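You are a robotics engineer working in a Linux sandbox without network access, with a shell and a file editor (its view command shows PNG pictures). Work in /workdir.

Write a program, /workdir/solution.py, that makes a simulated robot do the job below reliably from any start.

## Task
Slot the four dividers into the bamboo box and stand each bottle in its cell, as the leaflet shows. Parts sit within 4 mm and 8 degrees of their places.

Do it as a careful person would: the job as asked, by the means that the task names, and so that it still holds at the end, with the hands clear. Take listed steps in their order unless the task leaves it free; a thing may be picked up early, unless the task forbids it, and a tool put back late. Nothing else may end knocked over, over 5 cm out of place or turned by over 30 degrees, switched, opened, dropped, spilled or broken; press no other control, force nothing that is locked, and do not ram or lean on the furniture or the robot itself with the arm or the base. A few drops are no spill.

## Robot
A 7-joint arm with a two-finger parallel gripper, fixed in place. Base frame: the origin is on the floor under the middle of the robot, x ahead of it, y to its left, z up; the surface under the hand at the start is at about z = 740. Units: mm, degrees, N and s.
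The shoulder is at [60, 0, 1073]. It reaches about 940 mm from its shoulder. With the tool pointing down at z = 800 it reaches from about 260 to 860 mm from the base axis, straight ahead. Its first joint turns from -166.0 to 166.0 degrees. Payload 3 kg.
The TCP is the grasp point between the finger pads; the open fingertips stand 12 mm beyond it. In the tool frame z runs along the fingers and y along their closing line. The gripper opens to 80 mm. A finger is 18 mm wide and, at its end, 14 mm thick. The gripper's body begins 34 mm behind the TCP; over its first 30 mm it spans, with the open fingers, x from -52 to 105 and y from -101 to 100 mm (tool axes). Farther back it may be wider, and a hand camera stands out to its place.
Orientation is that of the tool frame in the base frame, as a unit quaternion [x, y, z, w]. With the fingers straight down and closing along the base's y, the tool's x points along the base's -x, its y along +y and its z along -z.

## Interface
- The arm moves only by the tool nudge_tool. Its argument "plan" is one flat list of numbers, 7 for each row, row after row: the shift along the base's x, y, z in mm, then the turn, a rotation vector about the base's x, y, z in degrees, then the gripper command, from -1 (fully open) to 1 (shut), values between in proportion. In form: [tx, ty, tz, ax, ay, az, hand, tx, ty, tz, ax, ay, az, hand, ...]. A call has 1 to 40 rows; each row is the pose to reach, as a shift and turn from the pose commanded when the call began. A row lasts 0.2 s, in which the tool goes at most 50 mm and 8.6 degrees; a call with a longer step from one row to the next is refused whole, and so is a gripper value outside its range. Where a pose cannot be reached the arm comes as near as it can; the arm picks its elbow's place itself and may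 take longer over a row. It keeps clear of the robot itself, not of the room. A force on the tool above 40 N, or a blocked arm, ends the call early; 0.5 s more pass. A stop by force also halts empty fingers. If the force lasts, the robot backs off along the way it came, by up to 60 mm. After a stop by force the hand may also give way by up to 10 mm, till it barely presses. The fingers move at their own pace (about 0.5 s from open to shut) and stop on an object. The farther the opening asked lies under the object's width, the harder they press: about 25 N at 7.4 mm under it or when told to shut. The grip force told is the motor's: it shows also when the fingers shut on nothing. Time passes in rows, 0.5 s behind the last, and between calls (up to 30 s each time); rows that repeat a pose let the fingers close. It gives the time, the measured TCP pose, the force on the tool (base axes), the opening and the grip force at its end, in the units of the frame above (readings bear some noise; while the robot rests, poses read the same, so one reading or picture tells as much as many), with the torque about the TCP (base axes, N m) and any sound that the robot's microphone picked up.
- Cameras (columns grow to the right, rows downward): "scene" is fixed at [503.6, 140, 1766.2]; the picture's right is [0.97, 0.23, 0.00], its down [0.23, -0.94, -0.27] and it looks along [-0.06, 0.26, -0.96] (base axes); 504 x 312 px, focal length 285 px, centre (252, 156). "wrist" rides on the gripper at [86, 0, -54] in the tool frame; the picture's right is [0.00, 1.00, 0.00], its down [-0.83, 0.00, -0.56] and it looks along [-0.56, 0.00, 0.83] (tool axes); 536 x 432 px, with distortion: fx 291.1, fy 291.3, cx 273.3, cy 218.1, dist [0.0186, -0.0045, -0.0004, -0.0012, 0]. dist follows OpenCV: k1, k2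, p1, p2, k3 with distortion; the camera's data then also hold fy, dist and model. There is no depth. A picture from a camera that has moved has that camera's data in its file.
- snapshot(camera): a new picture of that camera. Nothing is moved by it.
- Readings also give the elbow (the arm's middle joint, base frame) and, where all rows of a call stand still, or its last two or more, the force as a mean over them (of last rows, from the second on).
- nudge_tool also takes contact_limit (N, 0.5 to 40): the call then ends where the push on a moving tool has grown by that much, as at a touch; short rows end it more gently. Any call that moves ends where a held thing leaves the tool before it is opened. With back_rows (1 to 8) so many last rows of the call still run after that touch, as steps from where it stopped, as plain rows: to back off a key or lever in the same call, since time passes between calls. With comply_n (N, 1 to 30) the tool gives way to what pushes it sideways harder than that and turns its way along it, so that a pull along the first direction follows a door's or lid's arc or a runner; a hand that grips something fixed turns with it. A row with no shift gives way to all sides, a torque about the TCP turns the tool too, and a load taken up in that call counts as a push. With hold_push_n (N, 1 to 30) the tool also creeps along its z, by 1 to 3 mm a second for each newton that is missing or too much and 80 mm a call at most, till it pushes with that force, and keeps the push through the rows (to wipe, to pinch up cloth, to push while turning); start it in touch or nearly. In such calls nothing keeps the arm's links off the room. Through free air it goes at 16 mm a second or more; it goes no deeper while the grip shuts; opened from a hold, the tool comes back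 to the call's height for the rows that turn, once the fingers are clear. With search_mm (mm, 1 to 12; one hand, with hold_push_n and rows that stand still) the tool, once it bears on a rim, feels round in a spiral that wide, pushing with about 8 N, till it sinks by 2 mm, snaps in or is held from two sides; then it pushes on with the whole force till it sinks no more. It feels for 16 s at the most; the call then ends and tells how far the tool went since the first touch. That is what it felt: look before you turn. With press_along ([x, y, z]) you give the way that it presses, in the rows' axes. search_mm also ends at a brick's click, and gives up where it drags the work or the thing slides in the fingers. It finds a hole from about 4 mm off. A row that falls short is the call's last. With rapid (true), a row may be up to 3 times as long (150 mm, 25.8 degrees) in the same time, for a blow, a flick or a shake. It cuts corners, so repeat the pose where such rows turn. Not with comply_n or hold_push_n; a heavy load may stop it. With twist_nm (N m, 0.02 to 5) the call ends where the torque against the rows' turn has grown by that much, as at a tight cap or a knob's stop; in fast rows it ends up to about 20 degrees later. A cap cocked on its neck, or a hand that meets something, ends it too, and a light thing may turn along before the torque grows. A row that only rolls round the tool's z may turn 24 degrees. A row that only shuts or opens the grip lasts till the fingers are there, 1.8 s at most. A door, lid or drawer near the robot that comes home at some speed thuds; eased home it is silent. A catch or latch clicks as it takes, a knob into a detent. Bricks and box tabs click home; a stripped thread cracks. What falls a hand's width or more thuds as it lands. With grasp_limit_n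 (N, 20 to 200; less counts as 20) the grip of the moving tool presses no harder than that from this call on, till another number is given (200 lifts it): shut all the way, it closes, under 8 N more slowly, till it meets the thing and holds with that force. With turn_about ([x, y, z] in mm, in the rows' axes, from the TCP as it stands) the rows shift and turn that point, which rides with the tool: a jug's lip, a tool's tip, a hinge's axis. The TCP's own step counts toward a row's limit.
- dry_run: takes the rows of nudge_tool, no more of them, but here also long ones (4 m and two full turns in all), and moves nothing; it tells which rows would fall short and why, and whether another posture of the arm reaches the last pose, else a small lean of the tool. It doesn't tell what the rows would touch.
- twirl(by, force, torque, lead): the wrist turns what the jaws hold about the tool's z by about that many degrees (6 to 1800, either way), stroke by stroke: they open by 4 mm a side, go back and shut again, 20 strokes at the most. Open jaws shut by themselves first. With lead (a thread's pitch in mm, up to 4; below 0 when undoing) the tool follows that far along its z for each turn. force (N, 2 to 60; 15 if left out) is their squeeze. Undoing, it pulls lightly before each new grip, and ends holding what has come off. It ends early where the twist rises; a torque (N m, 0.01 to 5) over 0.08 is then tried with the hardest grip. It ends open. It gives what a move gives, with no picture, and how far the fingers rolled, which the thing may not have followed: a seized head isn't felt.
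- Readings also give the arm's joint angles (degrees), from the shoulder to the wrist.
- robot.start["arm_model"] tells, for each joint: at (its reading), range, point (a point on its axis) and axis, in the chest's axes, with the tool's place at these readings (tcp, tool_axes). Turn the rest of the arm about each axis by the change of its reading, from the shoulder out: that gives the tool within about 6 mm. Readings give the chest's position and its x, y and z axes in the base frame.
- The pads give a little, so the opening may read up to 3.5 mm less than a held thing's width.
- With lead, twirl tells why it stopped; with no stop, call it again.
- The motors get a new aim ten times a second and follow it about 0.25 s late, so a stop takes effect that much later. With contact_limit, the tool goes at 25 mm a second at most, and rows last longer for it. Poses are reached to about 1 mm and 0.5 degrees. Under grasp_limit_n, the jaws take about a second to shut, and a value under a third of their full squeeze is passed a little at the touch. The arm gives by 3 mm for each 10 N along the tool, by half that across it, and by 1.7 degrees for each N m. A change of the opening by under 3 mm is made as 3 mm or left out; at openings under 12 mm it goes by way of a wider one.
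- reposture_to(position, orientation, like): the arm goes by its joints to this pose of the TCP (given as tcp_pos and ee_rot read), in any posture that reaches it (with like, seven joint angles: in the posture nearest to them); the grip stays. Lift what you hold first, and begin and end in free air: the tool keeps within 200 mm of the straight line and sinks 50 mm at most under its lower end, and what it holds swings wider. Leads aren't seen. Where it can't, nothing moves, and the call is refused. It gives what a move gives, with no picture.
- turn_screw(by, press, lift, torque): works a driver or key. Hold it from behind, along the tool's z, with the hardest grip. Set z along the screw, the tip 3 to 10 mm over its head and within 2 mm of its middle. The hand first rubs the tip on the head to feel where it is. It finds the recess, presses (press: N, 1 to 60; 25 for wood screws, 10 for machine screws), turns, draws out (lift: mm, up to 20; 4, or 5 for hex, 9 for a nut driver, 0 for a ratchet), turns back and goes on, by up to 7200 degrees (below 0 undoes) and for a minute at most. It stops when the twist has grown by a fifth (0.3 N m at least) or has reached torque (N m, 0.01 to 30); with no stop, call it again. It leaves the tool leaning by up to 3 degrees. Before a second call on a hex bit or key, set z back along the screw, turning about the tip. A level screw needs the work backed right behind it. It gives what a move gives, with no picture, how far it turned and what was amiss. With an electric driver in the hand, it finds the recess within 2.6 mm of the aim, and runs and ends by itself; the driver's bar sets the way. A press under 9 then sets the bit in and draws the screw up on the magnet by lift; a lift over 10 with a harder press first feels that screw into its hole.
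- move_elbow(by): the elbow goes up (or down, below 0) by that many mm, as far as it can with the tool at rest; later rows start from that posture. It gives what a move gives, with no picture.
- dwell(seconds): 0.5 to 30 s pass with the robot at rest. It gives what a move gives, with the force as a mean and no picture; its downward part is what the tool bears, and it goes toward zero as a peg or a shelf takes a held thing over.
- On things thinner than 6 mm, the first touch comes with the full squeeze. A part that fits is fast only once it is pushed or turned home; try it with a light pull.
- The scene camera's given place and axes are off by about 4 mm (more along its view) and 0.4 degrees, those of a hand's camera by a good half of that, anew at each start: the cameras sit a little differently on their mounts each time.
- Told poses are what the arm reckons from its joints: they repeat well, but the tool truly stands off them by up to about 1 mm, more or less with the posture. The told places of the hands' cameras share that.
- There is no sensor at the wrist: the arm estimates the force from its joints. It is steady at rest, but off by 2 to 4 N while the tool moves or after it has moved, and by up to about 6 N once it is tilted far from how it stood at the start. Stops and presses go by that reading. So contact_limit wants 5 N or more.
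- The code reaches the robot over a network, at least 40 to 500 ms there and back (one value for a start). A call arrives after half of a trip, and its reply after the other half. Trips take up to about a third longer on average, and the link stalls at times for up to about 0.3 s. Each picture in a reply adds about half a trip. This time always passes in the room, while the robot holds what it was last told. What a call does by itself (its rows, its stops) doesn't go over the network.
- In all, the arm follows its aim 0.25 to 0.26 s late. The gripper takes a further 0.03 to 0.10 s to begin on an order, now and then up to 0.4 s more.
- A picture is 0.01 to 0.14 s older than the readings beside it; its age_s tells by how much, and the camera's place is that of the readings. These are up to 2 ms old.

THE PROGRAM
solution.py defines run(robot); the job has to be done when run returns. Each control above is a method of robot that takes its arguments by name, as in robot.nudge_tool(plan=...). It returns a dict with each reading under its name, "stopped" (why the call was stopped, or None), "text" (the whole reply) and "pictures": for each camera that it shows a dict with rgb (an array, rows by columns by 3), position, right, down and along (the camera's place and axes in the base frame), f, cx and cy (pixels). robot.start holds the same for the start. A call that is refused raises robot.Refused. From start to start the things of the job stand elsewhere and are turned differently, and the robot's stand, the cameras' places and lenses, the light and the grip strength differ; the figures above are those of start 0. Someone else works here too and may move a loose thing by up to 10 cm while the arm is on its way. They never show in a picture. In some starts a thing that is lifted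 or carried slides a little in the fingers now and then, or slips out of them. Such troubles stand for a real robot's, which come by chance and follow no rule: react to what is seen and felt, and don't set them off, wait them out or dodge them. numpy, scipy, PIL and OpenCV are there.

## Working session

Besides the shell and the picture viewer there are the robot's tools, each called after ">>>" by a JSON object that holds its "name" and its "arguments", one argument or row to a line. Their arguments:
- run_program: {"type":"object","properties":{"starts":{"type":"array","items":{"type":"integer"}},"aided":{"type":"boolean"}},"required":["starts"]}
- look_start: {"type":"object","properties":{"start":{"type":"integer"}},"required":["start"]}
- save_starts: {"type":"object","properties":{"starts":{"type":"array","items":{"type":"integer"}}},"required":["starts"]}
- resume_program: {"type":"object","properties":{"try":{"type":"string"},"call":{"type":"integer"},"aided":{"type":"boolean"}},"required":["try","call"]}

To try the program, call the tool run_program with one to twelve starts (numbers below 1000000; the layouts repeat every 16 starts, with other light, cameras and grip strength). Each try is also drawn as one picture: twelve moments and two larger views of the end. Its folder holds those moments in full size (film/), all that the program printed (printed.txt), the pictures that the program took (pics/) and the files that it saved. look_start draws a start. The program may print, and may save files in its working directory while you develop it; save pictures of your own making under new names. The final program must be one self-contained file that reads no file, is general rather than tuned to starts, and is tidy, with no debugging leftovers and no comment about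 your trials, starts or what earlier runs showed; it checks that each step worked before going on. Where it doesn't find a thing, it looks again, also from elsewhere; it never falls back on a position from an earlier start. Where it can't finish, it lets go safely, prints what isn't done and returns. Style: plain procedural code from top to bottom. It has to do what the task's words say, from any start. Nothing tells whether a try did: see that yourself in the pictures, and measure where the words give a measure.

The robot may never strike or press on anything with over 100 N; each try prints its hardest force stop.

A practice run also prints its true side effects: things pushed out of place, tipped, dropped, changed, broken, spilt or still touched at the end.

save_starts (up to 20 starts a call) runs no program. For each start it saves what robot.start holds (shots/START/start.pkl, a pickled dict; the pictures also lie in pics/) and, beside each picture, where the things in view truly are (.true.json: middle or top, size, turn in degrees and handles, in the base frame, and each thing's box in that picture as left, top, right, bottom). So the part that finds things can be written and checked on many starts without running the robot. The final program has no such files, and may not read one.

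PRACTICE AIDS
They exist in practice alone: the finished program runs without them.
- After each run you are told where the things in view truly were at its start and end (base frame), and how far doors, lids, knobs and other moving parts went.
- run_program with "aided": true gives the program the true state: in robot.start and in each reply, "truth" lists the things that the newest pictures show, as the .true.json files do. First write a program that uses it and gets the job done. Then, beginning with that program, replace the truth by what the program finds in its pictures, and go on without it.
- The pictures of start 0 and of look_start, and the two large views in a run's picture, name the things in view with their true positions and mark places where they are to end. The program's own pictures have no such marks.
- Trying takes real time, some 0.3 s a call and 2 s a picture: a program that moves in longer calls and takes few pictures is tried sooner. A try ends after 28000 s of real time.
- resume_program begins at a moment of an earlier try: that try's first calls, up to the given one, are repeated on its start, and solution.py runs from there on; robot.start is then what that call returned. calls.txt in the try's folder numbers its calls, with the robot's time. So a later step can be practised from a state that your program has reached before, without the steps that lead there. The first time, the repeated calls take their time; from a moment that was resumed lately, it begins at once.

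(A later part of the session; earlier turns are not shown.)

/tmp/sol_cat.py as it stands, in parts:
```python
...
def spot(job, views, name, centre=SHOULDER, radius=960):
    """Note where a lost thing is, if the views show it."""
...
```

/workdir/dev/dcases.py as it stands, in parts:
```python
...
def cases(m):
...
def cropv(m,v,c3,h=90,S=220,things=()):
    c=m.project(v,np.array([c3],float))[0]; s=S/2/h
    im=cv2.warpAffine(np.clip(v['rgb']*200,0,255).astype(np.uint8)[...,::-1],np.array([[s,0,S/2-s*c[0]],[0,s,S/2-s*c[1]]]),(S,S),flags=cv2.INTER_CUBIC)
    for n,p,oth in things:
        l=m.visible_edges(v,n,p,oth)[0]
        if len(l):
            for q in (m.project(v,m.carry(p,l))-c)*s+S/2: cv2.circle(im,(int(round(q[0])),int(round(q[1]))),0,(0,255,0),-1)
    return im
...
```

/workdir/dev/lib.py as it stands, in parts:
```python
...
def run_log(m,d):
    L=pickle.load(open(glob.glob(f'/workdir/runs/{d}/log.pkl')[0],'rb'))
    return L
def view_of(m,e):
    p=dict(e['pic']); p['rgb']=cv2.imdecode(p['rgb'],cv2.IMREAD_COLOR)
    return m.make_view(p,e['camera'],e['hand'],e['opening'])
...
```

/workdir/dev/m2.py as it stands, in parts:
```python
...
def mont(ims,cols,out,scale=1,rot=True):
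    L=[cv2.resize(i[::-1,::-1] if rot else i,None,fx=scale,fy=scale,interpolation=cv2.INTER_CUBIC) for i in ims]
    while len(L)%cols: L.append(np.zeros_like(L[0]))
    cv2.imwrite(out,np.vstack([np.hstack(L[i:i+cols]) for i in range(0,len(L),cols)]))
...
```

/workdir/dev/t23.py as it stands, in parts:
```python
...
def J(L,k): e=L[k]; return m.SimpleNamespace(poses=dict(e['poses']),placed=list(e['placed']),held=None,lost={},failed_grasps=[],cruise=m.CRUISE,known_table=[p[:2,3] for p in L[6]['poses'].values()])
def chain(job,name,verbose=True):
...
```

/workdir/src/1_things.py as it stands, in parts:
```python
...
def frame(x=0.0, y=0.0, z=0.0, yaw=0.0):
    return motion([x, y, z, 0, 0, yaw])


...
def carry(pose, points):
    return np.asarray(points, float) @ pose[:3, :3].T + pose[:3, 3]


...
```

```bash
cd /workdir; sed -n 1,330p src/4_job.py
```

```text
# ---------------------------------------------------------------- looking round

def camera_of(picture):
    pose = frame(*picture["position"])
    axes = np.array([picture["right"], picture["down"], picture["along"]]).T
    pose[:3, :3] = Rotation.from_matrix(axes).as_matrix()
    return pose


def look(job):
    picture = job.robot.snapshot(camera="wrist")["pictures"]["wrist"]
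    job.hand = camera_of(picture) @ inv(job.told_mount)
    if job.held:
        job.poses[job.held] = job.hand @ job.in_hand
    return make_view(picture, job.hand @ job.mount, job.hand, job.reading["width"])


def look_at(job, spot):
    """Two views of a spot on the table, one from either side."""
    above = frame(*spot[:2, 3], TABLE + 260, bearing(spot)[1])
    stands = [drawn_in(job, above @ hand_pose(-35, side, 0, 0, -10)) for side in (-110, 110)]
    views = []
    for stand in sorted(stands, key=lambda pose: apart(pose, job.hand)[0]):
        travel(job, stand)
        views.append(look(job))
    return views


def without(job, *names):
    return {name: pose for name, pose in job.poses.items() if name not in names}


def set_pose(job, name, pose):
    """Note where a thing is; what stands in the box goes along with it."""
    if name == "box":
        for part in job.placed:
            job.poses[part] = pose @ inv(job.poses["box"]) @ job.poses[part]
    job.poses[name] = pose
    job.lost.pop(name, None)


def lose(job, name):
    """Note that a thing has to be found again, and where it was last."""
    job.lost.setdefault(name, job.poses.get(name))
    if name != "box":
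        job.poses.pop(name, None)
    if name in job.placed:
        job.placed.remove(name)


def loose_things(job):
    return [name for name in ("box", *BOTTLES) if name in job.poses and name not in (*job.placed, job.held)]


def spot_box(job, views, centre, radius):
    """Find the box, and tell its ends apart by its grooves and by what stands in it."""
    pose, _ = search(views, "box", without(job, "box", *job.placed), centre, radius)
    if pose is None:
        return None, 0
    found = []
    for yaw in (0, 180):
        box = pose @ frame(yaw=yaw)
        others = {**without(job, "box"), **{name: box @ inv(job.poses["box"]) @ job.poses[name] for name in job.placed}}
        box, share = refit(views, "box", box, others, STANDING, 4, 1)
        parts = [colour_share(views, name, others[name], {}) for name in job.placed if name in BOTTLES]
        found.append((share + sum(parts), box, share * colour_share(views, "box", box, others)))
    return max(found, key=lambda f: f[0])[1:]


def spot_fallen(job, views, name, centre, radius):
    """Find a part that may lie anyhow. A divider's notches tell which way round it is."""
    pose, quality = search_anyhow(views, name, job.poses, centre, radius)
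    if quality < 0.4:
        return None, 0
    if name in DIVIDERS:
        flips = [pose @ MIDDLES[name] @ turn @ inv(MIDDLES[name]) for turn in HALF_TURNS]
        pose = max(flips, key=lambda at: notch_vote(views, name, at, job.poses) - apart(at, job.lost[name])[1] / 180)
        pose = fit(views, name, pose, job.poses, LOOSE)[0]
    distance, angle = apart(laid(name, pose) @ MIDDLES[name], pose @ MIDDLES[name])
    return laid(name, pose) if distance < 3.5 and angle < 5 else pose, quality - 0.06


def spot_part(job, views, name, centre, radius):
    """Find a bottle or a divider. One that was seen before may have fallen since, even into its place."""
    found = [search(views, name, job.poses, centre, radius)] if name in BOTTLES else []
    if job.lost[name] is not None:
        found.append(sharpen(views, name, job.poses["box"] @ seats_of(name)[0], job.poses))
        found.append(spot_fallen(job, views, name, centre, radius))
    dbg('candidates', [round(float(f[1]), 2) for f in found]) #dbg
    return max(found, key=lambda f: f[1])


def spot(job, views, name, centre=SHOULDER, radius=960):
    """Note where a lost thing is, if the views show it."""
    if name == "leaflet":
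        pose, quality = find_leaflet(views)
    elif name == "rack":
        pose, quality = search(views, "full rack", job.poses, centre, radius)
    elif name == "box":
        pose, quality = spot_box(job, views, centre, radius)
    else:
        pose, quality = spot_part(job, views, name, centre, radius)
    dbg('spot', name, round(quality, 2), err(name, pose)) #dbg
    if quality > 0.22:
        set_pose(job, name, pose)


def survey(job):
    """Look for the lost things from high up; if one does not show, look again from other places."""
    for radius, height, roll, fan in ((400, 390, 0, (-32, 0, 32)), (560, 340, 35, (55, 18, -18, -55)),
                                      (400, 390, -35, (-60, -20, 20, 60))):
        views = []
        for angle in job.ahead + np.array(fan):
            stand = carry(frame(*SHOULDER[:2], TABLE, angle), (radius, 0, height))
            travel(job, drawn_in(job, hand_pose(*stand, angle + roll, -6)))
            views.append(look(job))
        for name in list(job.lost):
            spot(job, views, name)
        if not job.lost:
            return views
    raise Trouble("cannot find: " + ", ".join(job.lost))


def find_lost(job):
    """Look for each lost thing round its last place, then over the whole table."""
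    for name, last in list(job.lost.items()):
        spot(job, look_at(job, last), name, last[:2, 3], 280 if name in DIVIDERS else 170)
    if job.lost:
        survey(job)


def calibrate(job):
    """Survey the table, and measure how the camera sits on the hand from views of the box."""
    for _ in range(3):
        job.poses, job.lost = {}, dict.fromkeys(["leaflet", "rack", "box", *BOTTLES])
        views = survey(job)
        box, others = job.poses["box"], without(job, "box")
        close = []
        for roll, pitch in ((-60, 0), (45, -18), (150, 0)):
            hand = hand_pose(*box[:3, 3], bearing(box)[1] + roll, pitch) @ frame(25, 0, -225)
            travel(job, drawn_in(job, hand))
            close.append(look(job))
        box, _ = home_in(close, "box", box, others, 10, 4)
        fits = [fit(views + close, "box", box @ frame(x, y, 0, yaw), others, STANDING,
                    (14, 11, 8, 6, 4, 2.5, 2, 2), (4, 4, 4, 0.4, 0.4, 0.4))
                for x, y, yaw in itertools.product((-4, 4), (-4, 4), (0, 180))]
        box, share, change = max(fits, key=lambda f: f[1])
        for view in views + close:
            view["camera"] = view["camera"] @ change
        shares = [fit([view], "box", box, others, STANDING, (2,))[1] for view in close]
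        dbg('calibrate', np.round([f[1] for f in fits], 2), np.round(shares, 2), vec(change), err('box', box)) #dbg
        if min(share, *shares) > 0.7:
            job.mount = job.mount @ change
            job.poses["box"] = box
            job.poses["rack"] = refit(views, "full rack", job.poses["rack"], without(job, "rack"), STANDING, 7, 1)[0]
            job.poses.update({name: job.poses["rack"] @ slot for name, slot in RACK_SLOTS.items()})
            job.known_table = [pose[:2, 3] for pose in job.poses.values()]
            return
    raise Trouble("the views of the box do not agree")


def check_surroundings(job, view):
    """Find any loose thing again that should show in the view and does not. True if none had moved."""
    before = dict(job.poses)
    for name in loose_things(job):
        others = without(job, name)
        shows = visible_edges(view, name, before[name], others)[3].sum() > (120 if name == "box" else 28)
        if shows and home_in([view], name, before[name], others, 5, 4)[1] < 0.2:
            dbg('gone', name, err(name, before[name])) #dbg
            lose(job, name)
    stand = job.hand
    if job.lost:
        find_lost(job)
        travel(job, stand)
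    return all(apart(job.poses[name], before[name])[0] < 10 for name in loose_things(job))


def measure(job, view, name):
    """Fit a thing that is about to be touched. If it is not there, it counts as lost."""
    others, guess = without(job, name), job.poses[name]
    if name in BOTTLES:
        pose, quality = sharpen([view], name, guess, others)
    else:
        pose, quality = refit([view], name, guess, others, level(guess), 7, 1)
    dbg('measure', name, round(quality, 2), err(name, pose)) #dbg
    if quality < (0.17 if name in BOTTLES else 0.55):
        lose(job, name)
        return False
    set_pose(job, name, pose)
    return True


def measure_held(job, view):
    """Find how the held thing sits in the fingers; it may have slid."""
    name = job.held
    others, guess = without(job, name), job.poses[name]
    pivot = inv(job.in_hand)[:3, 3]
    leeway = (1, 0.7, 0.5, 0.6, 0.4, 0.7) if job.grasp.for_box else (2, 2, 2, 2, 2, 2)
    pose, share, _ = fit([view], name, guess, others, leeway, (6, 4, 2.5, 2), pivot=pivot)
    if share < 0.8:
        jaws = job.hand @ motion([0, 0, 0, 90, 0, 0])
        for start in (guess, home_in([view], name, guess, others, 12, 18, jaws)[0]):
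            slid, slid_share = refit([view], name, start, others, LOOSE, 6, 6, jaws)
            if slid_share > max(share + 0.1, 0.6):
                pose, share = slid, slid_share
    dbg('held', name, round(share, 2), 'change', vec(inv(job.in_hand @ frame(*pivot)) @ inv(job.hand) @ pose @ frame(*pivot)), err(name, pose)) #dbg
    job.poses[name], job.in_hand = pose, inv(job.hand) @ pose


def inspect(job, names):
    """Look at the box from two sides. Parts that are not in their places count as lost."""
    views = look_at(job, job.poses["box"])
    box, share = refit(views, "box", job.poses["box"], without(job, "box"), STANDING, 7, 1)
    dbg('inspect box', round(share, 2), err('box', box)) #dbg
    if share < 0.55:
        lose(job, "box")
        return
    set_pose(job, "box", box)
    for name in names:
        seat, others = job.poses[name], without(job, name)
        pose, share, _ = fit(views, name, seat, others, LOOSE)
        colour = colour_share(views, name, pose, others)
        dbg('inspect', name, 'share %.2f colour %.2f' % (share, colour), vec(inv(seat) @ pose), err(name, pose)) #dbg
        if share < (0.45 if colour > 0.08 else 0.7) or not seated(job, name, pose):
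            lose(job, name)


# ---------------------------------------------------------------- choosing a grasp

def seats_of(name):
    """The poses in the box that the leaflet allows."""
    x, y, yaw = PLAN[name]
    return [frame(x, y, BOX_FLOOR, yaw + turn) for turn in ((0, 180) if name in BOTTLES else (0,))]


def seated(job, name, pose):
    """Whether a part at that pose is in its place."""
    offsets = [apart(pose @ frame(z=25), job.poses["box"] @ seat @ frame(z=25)) for seat in seats_of(name)]
    return any(distance < 4.5 and angle < (8 if name in BOTTLES else 3) for distance, angle in offsets)


def both_ways(*angles):
    return [sign * angle for angle in angles for sign in (1, -1)]


def make_grasp(pose, width, play, cost, for_box=False, dip=0):
    """A pose of the hand in a part's frame. The jaws grip that width and come to it with so much play.
    By dip the fingertips may come nearer than usual to what the part lies on."""
    return SimpleNamespace(pose=pose, width=width, gap=width + play, cost=cost, for_box=for_box, dip=dip)


def bottle_grasps(name):
    """Into the box by the cap, from above; a fallen bottle also by the cap from the side, or by its body."""
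    length, width, body, cap, height = BOTTLES[name]
    grasps = []
    for yaw in range(0, 360, 10):
        grasps += [make_grasp(hand_pose(0, 0, height - 9, yaw, pitch), 2 * cap, 22, 0, True)
                   for pitch in (0, *both_ways(10, 20, 28, 36, 44, 52))]
        grasps += [make_grasp(hand_pose(0, 0, height - 12, yaw, pitch) @ frame(z=-4.5), 2 * cap, 22, 3)
                   for pitch in both_ways(40, 46, 52, 65, 78, 90, 100)]
    for yaw, z in itertools.product(range(0, 360, 90), (12, body / 2, body - 12)):
        across, deep = (length, width) if yaw % 180 else (width, length)
        grasps += [make_grasp(hand_pose(0, 0, z, yaw, pitch) @ frame(z=min(12 - deep / 2, -4.5)), across, 14, 8)
                   for pitch in both_ways(*range(45, 181, 15))]
    return grasps


def divider_grasps(name):
    """Into the box by the top edge, clear of the notches and best so that the camera looks down on one end.
    To be turned over, a divider is taken by a corner; one that lies flat, across its two edges."""
    if name == "long divider":
        end, between = 99, -12
        spots = (36, 180, 0), (-23, 0, 0), (-2, 180, 3), (-2, 0, 3), (36, 0, 5), (-23, 180, 5), (76, 180, 6), (-60, 0, 5)
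    else:
        end, between = 50, 8
        spots = (-25, 180, 0), (9, 180, 1.5), (25, 180, 4), (9, 0, 0), (25, 0, 3), (-25, 0, 5)
    grasps = [make_grasp(hand_pose(x, 0, DIVIDER_HEIGHT - 7, yaw, pitch), 5, 18, cost, True)
              for x, yaw, cost in spots for pitch in (0, *both_ways(8, 15, 22, 30))]
    grasps += [make_grasp(hand_pose(x, 0, z, yaw, pitch), 5, 14, 6) for x in both_ways(end - 10)
               for z in (9, DIVIDER_HEIGHT - 9) for yaw in (0, 180) for pitch in range(0, 360, 9)]
    for side, x, yaw, pitch, (depth, cost) in itertools.product(
            (90, -90), (between, *both_ways(end - 13, end - 28)), (0, 180), (0, *both_ways(12, 24, 32, 39, 45)), ((1, 10), (5, 6))):
        tips = hand_pose(x, 0, 9 * abs(np.sin(np.radians(pitch))) - 2.5 - depth, yaw, pitch)
        grasps.append(make_grasp(MIDDLES[name] @ motion([0, 0, 0, side, 0, 0]) @ tips @ frame(z=-12),
                                 DIVIDER_HEIGHT, 10, cost, dip=4.5))
    return grasps


@functools.cache
def grasps_of(name):
    """The grasps in which only the fingers meet the part."""
    return [grasp for grasp in (bottle_grasps(name) if name in BOTTLES else divider_grasps(name))
            if depth_outside(carry(grasp.pose, HAND_POINTS), SHAPES[name]).min() > 6]


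def parting_gap(grasp):
    """The opening with which the fingers leave a part."""
    return max(grasp.width + 7, 14)


def strain(job, hand):
    """How awkward a pose is for the arm; infinite where it is out of reach."""
    if hand[2, 2] > -0.35 or not all(reachable(pose) for pose in (hand, cruising(job, hand))):
        return np.inf
    _, bend, roll = wrist_of(hand)
    lean = np.degrees(np.arccos(min(-hand[2, 2], 1)))
    return lean / 4 + max(lean - 55, 0) / 2 + roll / 300 + max(roll - 140, 0) / 5 + max(15 - bend, 0) / 2


def hand_gaps(job, name, grasp, hand, taking):
    """The hand's clearance from each other thing, where it takes a part or lets it go and on its way there."""
    near, far = hand @ frame(z=-42 if taking else 0), viewpoint(job, hand)
    way = [hand] + [shifted(near, *share * (far - near)[:3, 3]) for share in (0, 0.3, 0.6, 1)]
    fingers = finger_points(grasp.gap if taking else parting_gap(grasp))
    points = [part for pose in way for part in (carry(pose, HAND_POINTS), carry(pose, fingers) + (0, 0, grasp.dip))]
    return gaps(np.vstack(points), without(job, name))


def crowding(name, room):
    """What it costs to have only so much room round the hand."""
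    return max((12 if name in BOTTLES else 5.5) - room, 0) if room > 2 else np.inf


# ---------------------------------------------------------------- planning the moves

def station(job, name, pose, is_seat=False):
    """A pose in which a part rests, with what each grasp costs there. Crowding is added once it is checked."""
    costs = [grasp.cost / 2 + strain(job, pose @ grasp.pose) if grasp.for_box or not is_seat else np.inf
```

```bash
cd /workdir; sed -n 330,600p src/4_job.py
```

```text
    costs = [grasp.cost / 2 + strain(job, pose @ grasp.pose) if grasp.for_box or not is_seat else np.inf
             for grasp in grasps_of(name)]
    return SimpleNamespace(pose=pose, is_seat=is_seat, costs=np.array(costs), checked=set())


def best_move(job, name, start, goals, ignore=()):
    """The best grasp and goal, with the hand clear at both ends. The cost is infinite if there is none."""
    while goals:
        totals = start.costs + [goal.costs for goal in goals]
        g, k = np.unravel_index(totals.argmin(), totals.shape)
        goal, grasp = goals[g], grasps_of(name)[k]
        if totals[g, k] == np.inf:
            break
        if k in start.checked and k in goal.checked:
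            return SimpleNamespace(cost=totals[g, k], name=name, grasp=grasp, goal=goal.pose, is_last=goal.is_seat)
        stop = goal if k in start.checked else start
        room = hand_gaps(job, name, grasp, stop.pose @ grasp.pose, not stop.is_seat)
        stop.costs[k] += crowding(name, min(gap for other, gap in room.items() if other not in ignore))
        stop.checked.add(k)
    return SimpleNamespace(cost=np.inf)


def free_spots(job, name, hands=()):
    """Clear places amid the things, and so on the table, where a part is not in the hands' way."""
    others = without(job, name)
    bulky = {other: pose for other, pose in others.items() if other not in BOTTLES}
    hull = cv2.convexHull(np.array(job.known_table, np.float32))
    spots = [frame(x, y, TABLE) for x in range(-700, 900, 20) for y in range(-800, 800, 20)
             if cv2.pointPolygonTest(hull, (x, y), False) >= 0 and 380 < bearing(frame(x, y))[0] < 700
             and all(norm(carry(hand, (0, 0, -50))[:2] - (x, y)) > 170 for hand in hands)]
    spots.sort(key=lambda spot: apart(spot, job.poses[name])[0] / 100
               - min(elbow_room(spot, others), elbow_room(spot, bulky) - 40, 100))
    chosen = []
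    for spot in spots:
        if len(chosen) < 5 and elbow_room(spot, others) > 45 and all(apart(spot, c)[0] > 70 for c in chosen):
            chosen.append(spot)
    return chosen


def waypoints(job, name, hands=()):
    """Where a part can be set down, in tiers, each one more move from the box. A bottle: standing, then lying.
    A divider: upright in the rack, then on end in the rack, then flat on the table."""
    spots = [spot @ frame(yaw=yaw) for spot in free_spots(job, name, hands) for yaw in range(0, 360, 45)]
    flat = laid(name, job.poses[name])
    flat = inv(frame(*(flat @ MIDDLES[name])[:2, 3], TABLE)) @ flat
    lying = [spot @ flat for spot in spots if not stands(job.poses[name])
             and all(gap > 15 for other, gap in gaps(carry(spot @ flat, SKINS[name]), without(job, name)).items()
                     if other != "table")]
    if name in BOTTLES:
        return [spots, lying]
    slots = [job.poses["rack"] @ RACK_SLOTS[other] @ frame(yaw=yaw)
             for other in DIVIDERS if other in (name, *job.placed) for yaw in (0, 180)]
    on_end = [slot @ resting(name, motion([0, 0, 0, 0, turn, 0])) for slot in slots for turn in (90, -90)]
    return [slots, on_end, lying]


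def next_move(job, name, ignore=()):
    """The first move of the cheapest route from where a part is to its seat."""
    start = station(job, name, job.poses[name])
    start.costs += [4 * sum(apart(grasp.pose, failed.pose)[1] < 12 for failed in job.failed_grasps) for grasp in grasps_of(name)]
    goals = [station(job, name, job.poses["box"] @ seat, True) for seat in seats_of(name)]
    best = best_move(job, name, start, goals if stands(start.pose) else [], ignore)
    if best.cost < np.inf:
        return best
    for moves, tier in enumerate(waypoints(job, name), 1):
        if best.cost > 45 * moves:
            stops = [station(job, name, pose) for pose in tier]
            for stop in stops:
                stop.costs += 25 + best_move(job, name, stop, goals, ignore).cost
            best, goals = min(best, best_move(job, name, start, stops, ignore), key=lambda move: move.cost), stops
    return best


def plan_move(job, name):
    """The next move towards putting a part in. A bottle that is in the way is moved aside first."""
    step = next_move(job, name)
    if step.cost < np.inf:
        return step
    movable = [other for other in loose_things(job) if other not in ("box", name)]
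    step = next_move(job, name, movable)
    if step.cost < np.inf:
        hands = [pose @ step.grasp.pose for pose in (job.poses[name], step.goal)]
        near = sorted((gap, other) for hand in hands for other, gap in hand_gaps(job, name, step.grasp, hand, True).items()
                      if other in movable and gap < 12)
        for _, other in near if near and near[0][0] <= 2 else []:
            goals = [station(job, other, pose) for tier in waypoints(job, other, hands) for pose in tier]
            aside = best_move(job, other, station(job, other, job.poses[other]), goals)
            if aside.cost < np.inf:
                return aside
        if not near or near[0][0] > 2:
            return step
    raise Trouble(f"no grasp serves for the {name}")


# ---------------------------------------------------------------- picking and placing

def pick(job, name, grasp):
    """Take the thing and lift it. False if things have turned out to stand otherwise than planned."""
    planned = job.poses[name]
    dbg('grasp', name, vec(grasp.pose), grasp.width, 'roll', round(roll_of(planned @ grasp.pose))) #dbg
    job.opening = 80
    travel(job, viewpoint(job, planned @ grasp.pose))
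    view = look(job)
    if not (measure(job, view, name) and check_surroundings(job, view)):
        return False
    hand = job.poses[name] @ grasp.pose
    room = min(hand_gaps(job, name, grasp, hand, True).values())
    if apart(job.poses[name], planned)[1] > 15 or not reachable(hand) or room < 1:
        return False
    job.opening = grasp.gap
    if not feel_down(job, hand @ frame(z=-42), 5):
        raise Trouble("the hand met something on its way down")
    if not measure(job, look(job), name) or apart(job.poses[name] @ grasp.pose, hand)[1] > 15:
        return False
    hand = job.poses[name] @ grasp.pose
    if not (feel_down(job, hand @ frame(z=-28), 4) and feel_down(job, hand, 5, slack=grasp.dip)):
        raise Trouble("the fingers met something")
    job.grasp, job.in_hand, job.origin = grasp, inv(job.hand) @ job.poses[name], job.poses[name]
    set_opening(job, 0)
    dbg('shut', job.reading['width'], job.reading['gripper_force'], job.reading['force']) #dbg
    if not -3.5 < job.reading["width"] - grasp.width < 3:
        set_opening(job, grasp.gap)
        lose(job, name)
        return False
    job.held, job.held_width = name, job.reading["width"]
    rise(job)
    return True


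def lower(job, goal, stages):
    """Lower the held thing by stages: shift along it, height, tilt, pace, sway. True if it got there."""
    for along, height, tilt, pace, sway in stages:
        target = shifted(goal @ motion([along, 0, 0, 0, tilt, 0]), z=height) @ inv(job.in_hand)
        if not feel_down(job, target, pace, sway * goal[:3, 0]):
            break
    job.poses[job.held] = job.hand @ job.in_hand
    return abs(job.poses[job.held][2, 3] - goal[2, 3]) < 3.5


def stages_of(job):
    """A short divider sways to find its grooves. The long one goes in with one end first and
    nudges that end home, so that the other end has room."""
    if job.held in BOTTLES:
        return [(0, 52, 0, 3, 0), (0, 40, 0, 4, 0), (0, 8, 0, 5, 0), (0, -6, 0, 2, 0)]
    if job.held != "long divider":
        return [(0, 52, 0, 3, 0), (0, 34, 0, 2.5, 0), (0, 26.5, 0, 0.43, 1.3), (0, 6, 0, 3, 0), (0, -6, 0, 1.5, 0)]
    end = np.sign(inv(job.in_hand)[0, 3])
    return [(-1.5 * end, 42, 3 * end, 2, 0), (-1.5 * end, 29.5, 3 * end, 1.2, 0), (2.5 * end, 29.5, 3 * end, 1, 0),
            (2.5 * end, 23, 0, 0.7, 0), (1.5 * end, 6, 0, 3, 0), (1.5 * end, -6, 0, 1.5, 0)]


def release(job, pose):
    name, job.held = job.held, None
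    job.poses[name] = pose
    set_opening(job, parting_gap(job.grasp))
    rise(job)


def set_down(job, goal):
    """Stand the held thing on the table or in the rack, and let go."""
    travel(job, viewpoint(job, goal @ inv(job.in_hand)))
    measure_held(job, look(job))
    travel(job, cruising(job, goal @ inv(job.in_hand)))
    for aside in (0, *both_ways(0.9, 1.8, 2.7, 3.6)):
        if lower(job, goal @ frame(y=aside), [(0, 20, 0, 5, 0), (0, -6, 0, 1.5, 0)]):
            break
    else:
        lower(job, goal, [(0, -6, 0, 1.5, 0)])
    release(job, goal)


def insert(job):
    """Put the held part into the box, and let go once it is felt and seen to be seated."""
    name = job.held
    for aside in (0, 0, -1.2, 1.2, 0):
        find_lost(job)
        hands = [job.poses["box"] @ seat @ inv(job.in_hand) for seat in seats_of(name)]
        costs = [strain(job, hand) + crowding(name, 1.5 + min(hand_gaps(job, name, job.grasp, hand, False).values()))
                 for hand in hands]
        if min(costs) == np.inf:
            raise Trouble("the grasp does not suit the place")
        seat = seats_of(name)[np.argmin(costs)]
        travel(job, viewpoint(job, hands[np.argmin(costs)]))
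        view = look(job)
        measure_held(job, view)
        if not (measure(job, view, "box") and check_surroundings(job, view)):
            continue
        travel(job, cruising(job, job.poses["box"] @ seat @ inv(job.in_hand)))
        if not feel_down(job, job.poses["box"] @ seat @ frame(z=60) @ inv(job.in_hand), 5):
            continue
        view = look(job)
        measure_held(job, view)
        if not (measure(job, view, "box") and lower(job, job.poses["box"] @ seat @ frame(aside), stages_of(job))):
            continue
        if name in DIVIDERS:
            measure_held(job, look(job))
        dbg('seat', vec(inv(job.poses["box"] @ seat) @ job.poses[name])) #dbg
        if apart(job.poses[name], job.poses["box"] @ seat)[1] < (7 if name in BOTTLES else 2.5):
            release(job, job.poses["box"] @ seat)
            job.placed.append(name)
            return
    raise Trouble("it does not go in")


def recover(job):
    """After trouble: put back what is held, and bring the hand up."""
    for _ in range(2):
        try:
            if job.held:
                set_down(job, job.origin)
            return rise(job)
        except Trouble as trouble:
            print("While clearing up:", trouble)


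def put_in(job, name):
    """Get one part into its place, and see that it is there."""
    job.failed_grasps = []
    for _ in range(16):
        find_lost(job)
        if seated(job, name, job.poses[name]):
            if name not in job.placed:
                job.placed.append(name)
            return
        job.cruise = CRUISE + (100 if name == "long divider" and not stands(job.poses[name]) else 0)
        step = plan_move(job, name)
        dbg('PLAN', step.name, 'cost %.0f' % step.cost, step.is_last, 'ups', job.poses[step.name][2, :3].round(1), step.goal[2, :3].round(1), np.round(step.goal[:3, 3]), 'w', step.grasp.width, [np.r_[np.degrees(np.arccos(-h[2, 2] * 0.99999)), wrist_of(h)].round().astype(int).tolist() for h in (job.poses[step.name] @ step.grasp.pose, step.goal @ step.grasp.pose)]) #dbg
        try:
            if not pick(job, step.name, step.grasp):
                continue
            if step.is_last:
                insert(job)
                inspect(job, [name])
            else:
                set_down(job, step.goal)
        except Trouble as trouble:
            print(f"{step.name}: {trouble}")
            dbg('TROUBLE', step.name, trouble) #dbg
            if step.name not in job.lost:
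                job.failed_grasps.append(step.grasp)
            recover(job)
            lose(job, step.name)
    raise Trouble(f"the {name} could not be put in")


def run(robot):
    job = SimpleNamespace(robot=robot, poses={}, lost={}, placed=[], held=None, opening=80, cruise=CRUISE)
    take_reading(job, robot.start)
    job.aim = job.hand
    job.mount = job.told_mount = inv(job.hand) @ camera_of(robot.start["pictures"]["wrist"])
    scene = camera_of(robot.start["pictures"]["scene"])
    job.ahead = bearing(scene @ frame(z=(TABLE - scene[2, 3]) / scene[2, 2]))[1]
    try:
        calibrate(job)
        for _ in range(3):
            for name in PLAN:
                if name not in job.placed:
                    dbg('=====', name) #dbg
                    put_in(job, name)
            inspect(job, BOTTLES)
            if len(job.placed) == len(PLAN):
                break
    except (Trouble, robot.Refused) as trouble:
        print("Stopped:", trouble)
        recover(job)
    print("Not done:", ", ".join(name for name in PLAN if name not in job.placed) or "nothing")
```

```bash
cd /workdir/dev; cat t23.py; echo ------; cat dcases.py; echo -----; cat t30.py; echo ------; cat drop_tail.py; echo -----; cat lib.py; echo ----; cat ev.sh; cat build.py
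```

```text
from lib import *
m=load()
def J(L,k): e=L[k]; return m.SimpleNamespace(poses=dict(e['poses']),placed=list(e['placed']),held=None,lost={},failed_grasps=[],cruise=m.CRUISE,known_table=[p[:2,3] for p in L[6]['poses'].values()])
def chain(job,name,verbose=True):
    out=[]
    for i in range(9):
        t=time.time(); job.cruise=m.CRUISE+(100 if name=='long divider' and not m.stands(job.poses[name]) else 0)
        try: s=m.plan_move(job,name)
        except m.Trouble as e: out.append(f'    FAIL {e} t={time.time()-t:.0f}'); return False,out
        P=job.poses[s.name]
        out.append(f'    {s.name} c={s.cost:.0f} {P[2,:3].round(1)+0}>{s.goal[2,:3].round(1)+0} w={s.grasp.width:.0f} '+str([np.r_[np.degrees(np.arccos(-h[2, 2] * 0.99999)), m.wrist_of(h)].round().astype(int).tolist() for h in (P @ s.grasp.pose, s.goal @ s.grasp.pose)])+f' t={time.time()-t:.0f}')
        job.poses[s.name]=s.goal
        if s.is_last: return True,out
    return False,out
if __name__=='__main__':
  for a in sys.argv[1:]:
    r,ks,name=a.split(':'); name=[n for n in NAMES if n.startswith(name)][0]
    L=run_log(m,r); ks=[int(k) for k in ks.split(',')]; V=[view_of(m,L[k]) for k in ks]; job=J(L,ks[-1]); job.poses.pop(name,None); job.lost={name:np.eye(4)}
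    t=time.time(); m.spot(job,V,name,L[ks[-1]]['truth'][name]['centre'][:2],170); print(a,job.poses[name][:3,3].round(),round(time.time()-t))
    print('\n'.join(chain(job,name)[1]))
------
from lib import *
import pickle
def cases(m):
    out=[]
    for d in sorted(glob.glob('../runs/022_*/cases.pkl')):
        r=d.split('/')[2]; L=run_log(m,r)
        for j,(name,k,last) in enumerate(pickle.load(open(d,'rb'))): out.append((r,k,name,last[:2,3],j))
    for d in sorted(glob.glob('../runs/019_*')):
        r=d.split('/')[-1]
        for l in open(d+'/dbg.txt'):
            if 'FORCED' in l:
                out.append((r,int(l.split()[2][1:])+1,l.split('DROP ')[1].split(' [')[0],np.array([float(x) for x in l.split('[')[1].split(']')[0].split()[:2]]),0))
    return out
def cropv(m,v,c3,h=90,S=220,things=()):
    c=m.project(v,np.array([c3],float))[0]; s=S/2/h
    im=cv2.warpAffine(np.clip(v['rgb']*200,0,255).astype(np.uint8)[...,::-1],np.array([[s,0,S/2-s*c[0]],[0,s,S/2-s*c[1]]]),(S,S),flags=cv2.INTER_CUBIC)
    for n,p,oth in things:
        l=m.visible_edges(v,n,p,oth)[0]
        if len(l):
            for q in (m.project(v,m.carry(p,l))-c)*s+S/2: cv2.circle(im,(int(round(q[0])),int(round(q[1]))),0,(0,255,0),-1)
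    return im
if __name__=='__main__':
    m=load(); ims=[]
    for i,(r,k,name,c,j) in enumerate(cases(m)):
        L=run_log(m,r); v=view_of(m,L[k+1]); im=cropv(m,v,[*c,750],130,220); cv2.putText(im,f'{i} {r[-7:]} {name[0]}{name[-1]}',(2,12),0,0.45,(0,0,255),1); ims.append(im)
    mont(ims,7,'a.png',1,False)
-----
from dcases import *
from multiprocessing import Pool
m=load(); C=cases(m)
TR={0:(328,469,790),1:(455,499,742),2:(232,642,771),3:(330,617,771),4:(511,571,771),5:(109,563,753),6:(393,746,763),7:(303,709,742),8:(386,538,742),9:(231,704,771),10:(222,637,760),11:(143,605,771),12:(134,673,771),13:(254,735,771),14:(193,801,771),15:(270,490,763),16:(338,679,771)}
PREV={1:[0],2:[0,1],7:[6],9:[8],11:[10]}
def job_of(i):
    r,k,name,c,j=C[i]; L=run_log(m,r); V=[view_of(m,L[q]) for q in (k,k+1)]
    oth={n:p for n,p in L[k+1]['poses'].items() if n!=name}
    try:
        F=pickle.load(open('/tmp/dposes.pkl','rb'))
        for q in PREV.get(i,[]): oth[C[q][2]]=F[q]
    except Exception: pass
    return V,name,oth,c,L
def one(i):
    V,name,oth,c,L=job_of(i); t=time.time()
    p,q=m.search_anyhow(V,name,oth,c,280); mid=m.carry(p,(0,0,23))
    sh=m.fit(V,name,p,oth,m.LOOSE,(2,))[1]
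    ims=[cropv(m,v,mid,70 if name[0]=='s' else 110,170,[(name,p,oth)]) for v in V]; cv2.putText(ims[0],str(i),(2,12),0,0.45,(0,0,255),1)
    return f'{i} {name} q {q:.2f} share {sh:.2f} mid {mid.round()} d {(mid-TR[i]).round() if i in TR else ""} up {p[2,:3].round(2)} t {time.time()-t:.0f}',ims,p
if __name__=='__main__':
    I=[int(a) for a in sys.argv[1:]] or range(len(C))
    with Pool(2) as P: R=P.map(one,I,1)
    for r in R: print(r[0])
    try: F=pickle.load(open('/tmp/dposes.pkl','rb'))
    except Exception: F={}
    F.update({i:r[2] for i,r in zip(I,R)}); pickle.dump(F,open('/tmp/dposes.pkl','wb'))
    mont([im for r in R for im in r[1]],10,'a.png',1,False)
------

_nudge = nudge
DROPPED = []
def nudge(job, rows, **options):
    rng = getattr(G, 'rng', None) or np.random.default_rng(int(job.robot.start['pictures']['wrist']['rgb'].sum())); G.rng = rng
    if not hasattr(G, 'victims'): G.victims = list(rng.permutation(VICTIMS)[:NV]); print('victims', [str(v) for v in G.victims])
    if job.held in G.victims and job.held not in DROPPED and job.hand[2, 3] > TABLE + 110 and not options and norm(rows[-1][:3]) > 60 and (norm(rows[-1][:2]) > 60 or rng.random() < 0.4):
        DROPPED.append(job.held)
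        k = int(rng.uniform(0.05, FAR) * len(rows))
        plan = [float(v) for i, row in enumerate(rows[:k + 2]) for v in (*row, 1 if i < k else -0.3)]
        take_reading(job, job.robot.nudge_tool(plan=plan)); job.aim = job.hand
        dbg('FORCED DROP', job.held, job.hand[:3, 3], job.reading['width'])
        if job.reading['width'] < job.held_width + 3: take_reading(job, job.robot.nudge_tool(plan=[0.] * 6 + [-0.3]))
        rows = [np.zeros(6)]
    _nudge(job, rows, **options)
-----
import sys,pickle,time,glob,numpy as np,cv2
sys.path.insert(0,'/workdir/dev')
from m2 import mont
import types
def load(files=None):
    m=types.ModuleType('sol')
    src=''.join(open(f).read() for f in (files or sorted(glob.glob('/workdir/src/[0-9]_*.py'))))
    src=''.join(l for l in src.splitlines(True) if not l.rstrip().endswith('#dbg'))
    open('/tmp/sol_cat.py','w').write(src)
    exec(compile(src,'/tmp/sol_cat.py','exec'),m.__dict__)
    return m
NAMES=['box','long divider','short divider 1','short divider 2','short divider 3','perfume','cleanser','foundation','sunscreen','cologne','hair oil','red polish','pink polish']
def hand_of(m,r):
    T=np.eye(4); T[:3,:3]=m.Rotation.from_quat(r['ee_rot']).as_matrix(); T[:3,3]=r['tcp_pos']; return T
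def truth_of(m,th):
    th=[t for t in th if 'leaf' not in t['name'] and 'sheet' not in t['name']]
    return {n:m.frame(t['centre'][0],t['centre'][1],t['foot_top_z'][0],t['yaw']) for n,t in zip(NAMES,th)} if len(th)==13 else None
def draw(m,view,things,scale=2,img=None,others=True):
    im=np.clip(view['rgb']*200,0,255).astype(np.uint8)[...,::-1]
    im=cv2.resize(im,None,fx=scale,fy=scale,interpolation=cv2.INTER_CUBIC)
    for n,p in things.items():
        if n not in m.EDGES: continue
        oth={k:v for k,v in things.items() if k!=n and k!='full rack'} if others else {}
        l,_,_,o=m.visible_edges(view,n,p,oth)
        if len(l)==0: continue
        px=(m.project(view,m.carry(p,l))+0.5)*scale-0.5
        for q,oo in zip(px,o): cv2.circle(im,(int(round(q[0])),int(round(q[1]))),0 if scale<3 else 1,(0,255,0) if oo else (255,0,255),-1)
    return im
def told_of(m,p):
    T=np.eye(4); T[:3,:3]=m.Rotation.from_matrix(np.array([p['right'],p['down'],p['along']]).T).as_matrix(); T[:3,3]=p['position']; return T
def log_views(m,n):
    st,L=pickle.load(open(f'/workdir/runs/007_start{n}/log.pkl','rb'))
    M=np.linalg.inv(hand_of(m,st))@told_of(m,st['pictures']['wrist'])
    V={}
    for t,r in L:
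        p=r['pictures']['wrist']
        V.setdefault(t,[]).append({**m.make_view(p,told_of(m,p),told_of(m,p)@np.linalg.inv(M),80),'told':told_of(m,p)})
    return V,truth_of(m,st['truth']),st
STARTS=[1,3,4,5,7,9,10,11,13,14]
def run_log(m,d):
    L=pickle.load(open(glob.glob(f'/workdir/runs/{d}/log.pkl')[0],'rb'))
    return L
def view_of(m,e):
    p=dict(e['pic']); p['rgb']=cv2.imdecode(p['rgb'],cv2.IMREAD_COLOR)
    return m.make_view(p,e['camera'],e['hand'],e['opening'])
def true_pose(m,e,name):
    t=e['truth'][name]; h=t['size'][2]/2 if not t['tilt'] else (m.BOTTLES[name][4]/2 if name in m.BOTTLES else 23)
    return m.frame(t['centre'][0],t['centre'][1],t['centre'][2]-h,t['yaw'])
def vec(m,p): return np.r_[p[:3,3],m.turn_of(p)]
np.set_printoptions(precision=2,suppress=True,linewidth=200)
----
#!/bin/bash
# ev.sh run : events after trouble
for d in /workdir/runs/$1*; do echo "== $(basename $d)"; grep -E "FORCED|TROUBLE|gone|PLAN.*False|candidates|spot" $d/dbg.txt | awk '$3!="p2"' | sed 's/np.float64//g; s/ it slipped out of the fingers/ slip/' | cut -c1-${2:-135}; done
import glob,sys
src=''.join(open(f).read() for f in sorted(glob.glob('/workdir/src/[0-9]_*.py')))
if 'final' in sys.argv: src=''.join(l for l in src.splitlines(True) if not l.rstrip().endswith('#dbg'))
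else:
    src+=open('/workdir/dev/wrap.py').read()
    for f in sys.argv[1:]: src+=open(f).read()
compile(src,'solution.py','exec')
open('/workdir/solution.py','w').write(src)
print(len(src.splitlines()),'lines')
```

```bash
cd /workdir/dev; export OMP_NUM_THREADS=1; cat > t32.py <<'EOF'
from dcases import *
from multiprocessing import Pool
import t23
m=t23.m; C=cases(m)
def one(i):
    r,k,name,c,j=C[i]; L=run_log(m,r); V=[view_of(m,L[q]) for q in (k,k+1)]
    job=t23.J(L,k+1); job.poses.pop(name,None); job.placed=[n for n in job.placed if n!=name]
    job.lost={name:m.frame(*c,900)}
    t=time.time(); m.spot(job,V,name,c,280)
    if name not in job.poses: return f'{i} {name} not found'
    p=job.poses[name]
    ok,out=t23.chain(job,name)
    return f'{i} {name} mid {m.carry(p,(0,0,23)).round()} up {p[2,:3].round(2)} ok={ok} t={time.time()-t:.0f}\n'+'\n'.join(out)
if __name__=='__main__':
    I=[int(a) for a in sys.argv[1:]] or range(len(C))
    with Pool(2) as P:
        for r in P.imap(one,I,1): print(r,flush=True)
EOF
timeout 570 python3 t32.py 0 3 4 6 7 8 10 12 13 14 15 16 17 18 19 20 21 22 23 24
```

```text
0 long divider mid [328. 468. 792.] up [-0.2   0.02  0.98] ok=True t=22
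    long divider c=3 [-0.2  0.   1. ]>[0. 0. 1.] w=5 [[4, 446, 22, 47], [8, 443, 22, 44]] t=1
3 short divider 2 mid [330. 619. 771.] up [-0.    0.03  1.  ] ok=True t=16
    short divider 2 c=4 [0. 0. 1.]>[0. 0. 1.] w=5 [[2, 596, 38, 21], [0, 518, 30, 142]] t=1
4 short divider 1 mid [510. 571. 771.] up [-0.   -0.01  1.  ] ok=True t=16
    short divider 1 c=1 [0. 0. 1.]>[0. 0. 1.] w=5 [[1, 665, 51, 7], [0, 538, 32, 70]] t=1
6 short divider 1 mid [392. 747. 764.] up [ 0.02 -0.02 -1.  ] ok=False t=18
    FAIL no grasp serves for the short divider 1 t=5
7 short divider 2 mid [302. 710. 742.] up [ 0. -1.  0.] ok=False t=19
    FAIL no grasp serves for the short divider 2 t=5
8 long divider mid [385. 538. 742.] up [0. 1. 0.] ok=False t=24
    FAIL no grasp serves for the long divider t=1
10 short divider 2 mid [223. 636. 761.] up [-0.3  -0.95 -0.09] ok=True t=16
    short divider 2 c=111 [-0.3 -0.9 -0.1]>[-1.  0.  0.] w=46 [[28, 700, 78, 12], [45, 602, 5, 147]] t=1
    short divider 2 c=55 [-1.  0.  0.]>[0. 0. 1.] w=5 [[45, 601, 15, 71], [45, 710, 60, 8]] t=0
    short divider 2 c=1 [0. 0. 1.]>[0. 0. 1.] w=5 [[0, 584, 38, 7], [0, 604, 41, 62]] t=0
12 short divider 2 mid [133. 673. 770.] up [0.   0.03 1.  ] ok=True t=15
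    short divider 2 c=2 [0. 0. 1.]>[0. 0. 1.] w=5 [[1, 607, 40, 4], [0, 478, 26, 89]] t=1
13 long divider mid [254. 735. 772.] up [-0.    0.03  1.  ] ok=True t=22
    long divider c=1 [0. 0. 1.]>[0. 0. 1.] w=5 [[2, 654, 47, 17], [0, 497, 28, 36]] t=1
14 long divider mid [193. 802. 772.] up [-0.   -0.17  0.98] ok=True t=20
    long divider c=11 [ 0.  -0.2  1. ]>[0. 0. 1.] w=5 [[13, 706, 64, 22], [8, 439, 15, 22]] t=0
15 short divider 2 mid [271. 490. 765.] up [-0.    0.01  1.  ] ok=True t=15
    short divider 2 c=1 [0. 0. 1.]>[0. 0. 1.] w=5 [[1, 465, 23, 11], [0, 391, 17, 4]] t=0
16 short divider 2 mid [338. 680. 769.] up [ 0.   -0.02  1.  ] ok=True t=15
    short divider 2 c=2 [0. 0. 1.]>[0. 0. 1.] w=5 [[1, 666, 52, 21], [0, 655, 49, 136]] t=0
17 short divider 1 mid [391. 561. 742.] up [ 0. -1.  0.] ok=False t=23
    FAIL no grasp serves for the short divider 1 t=5
18 short divider 1 mid [354. 495. 764.] up [-0.01 -0.02  1.  ] ok=True t=14
    short divider 1 c=2 [0. 0. 1.]>[0. 0. 1.] w=5 [[1, 484, 25, 123], [0, 465, 24, 34]] t=0
19 long divider mid [212. 748. 753.] up [0.   0.87 0.49] ok=False t=28
    FAIL no grasp serves for the long divider t=3
20 short divider 2 mid [224. 643. 748.] up [ 0.09  0.99 -0.04] ok=False t=22
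    FAIL no grasp serves for the short divider 2 t=5
21 short divider 2 mid [264. 714. 763.] up [-0.02  0.99 -0.14] ok=False t=25
    FAIL no grasp serves for the short divider 2 t=9
22 short divider 2 mid [197. 669. 785.] up [-0.    0.04  1.  ] ok=True t=15
    short divider 2 c=4 [0. 0. 1.]>[0. 0. 1.] w=5 [[2, 605, 40, 10], [0, 513, 30, 53]] t=0
23 long divider mid [337. 626. 747.] up [-0.01 -0.98  0.19] ok=False t=27
    FAIL no grasp serves for the long divider t=2
24 short divider 1 mid [148. 746. 771.] up [-0.    0.01  1.  ] ok=False t=18
    FAIL no grasp serves for the short divider 1 t=2
```

```bash
cd /workdir/dev; export OMP_NUM_THREADS=1; cat > t33.py <<'EOF'
from dcases import *
from multiprocessing import Pool
import t23
m=t23.m; C=cases(m)
def one(i):
    r,k,name,c,j=C[i]; L=run_log(m,r); V=[view_of(m,L[q]) for q in (k,k+1)]
    job=t23.J(L,k+1); job.poses.pop(name,None); job.placed=[n for n in job.placed if n!=name]
    job.lost={name:m.frame(*c,900)}
    m.spot(job,V,name,c,280)
    return i,(name,job.__dict__)
if __name__=='__main__':
    with Pool(2) as P: R=dict(P.map(one,[6,7,8,10,17,19,20,21,23,24],1))
    pickle.dump(R,open('/workdir/dev/djobs.pkl','wb'))
    ims=[]
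    for i,(name,d) in R.items():
        r,k,_,c,j=C[i]; L=run_log(m,r); p=d['poses'][name]; oth={n:q for n,q in d['poses'].items() if n!=name}
        im=cropv(m,view_of(m,L[k+1]),m.carry(p,(0,0,23)),120,300,[(name,p,oth)]); cv2.putText(im,str(i),(2,14),0,0.55,(0,0,255),1); ims.append(im)
    mont(ims,5,'a.png',1,False)
EOF
timeout 570 python3 t33.py
```

```text
(no output)
```

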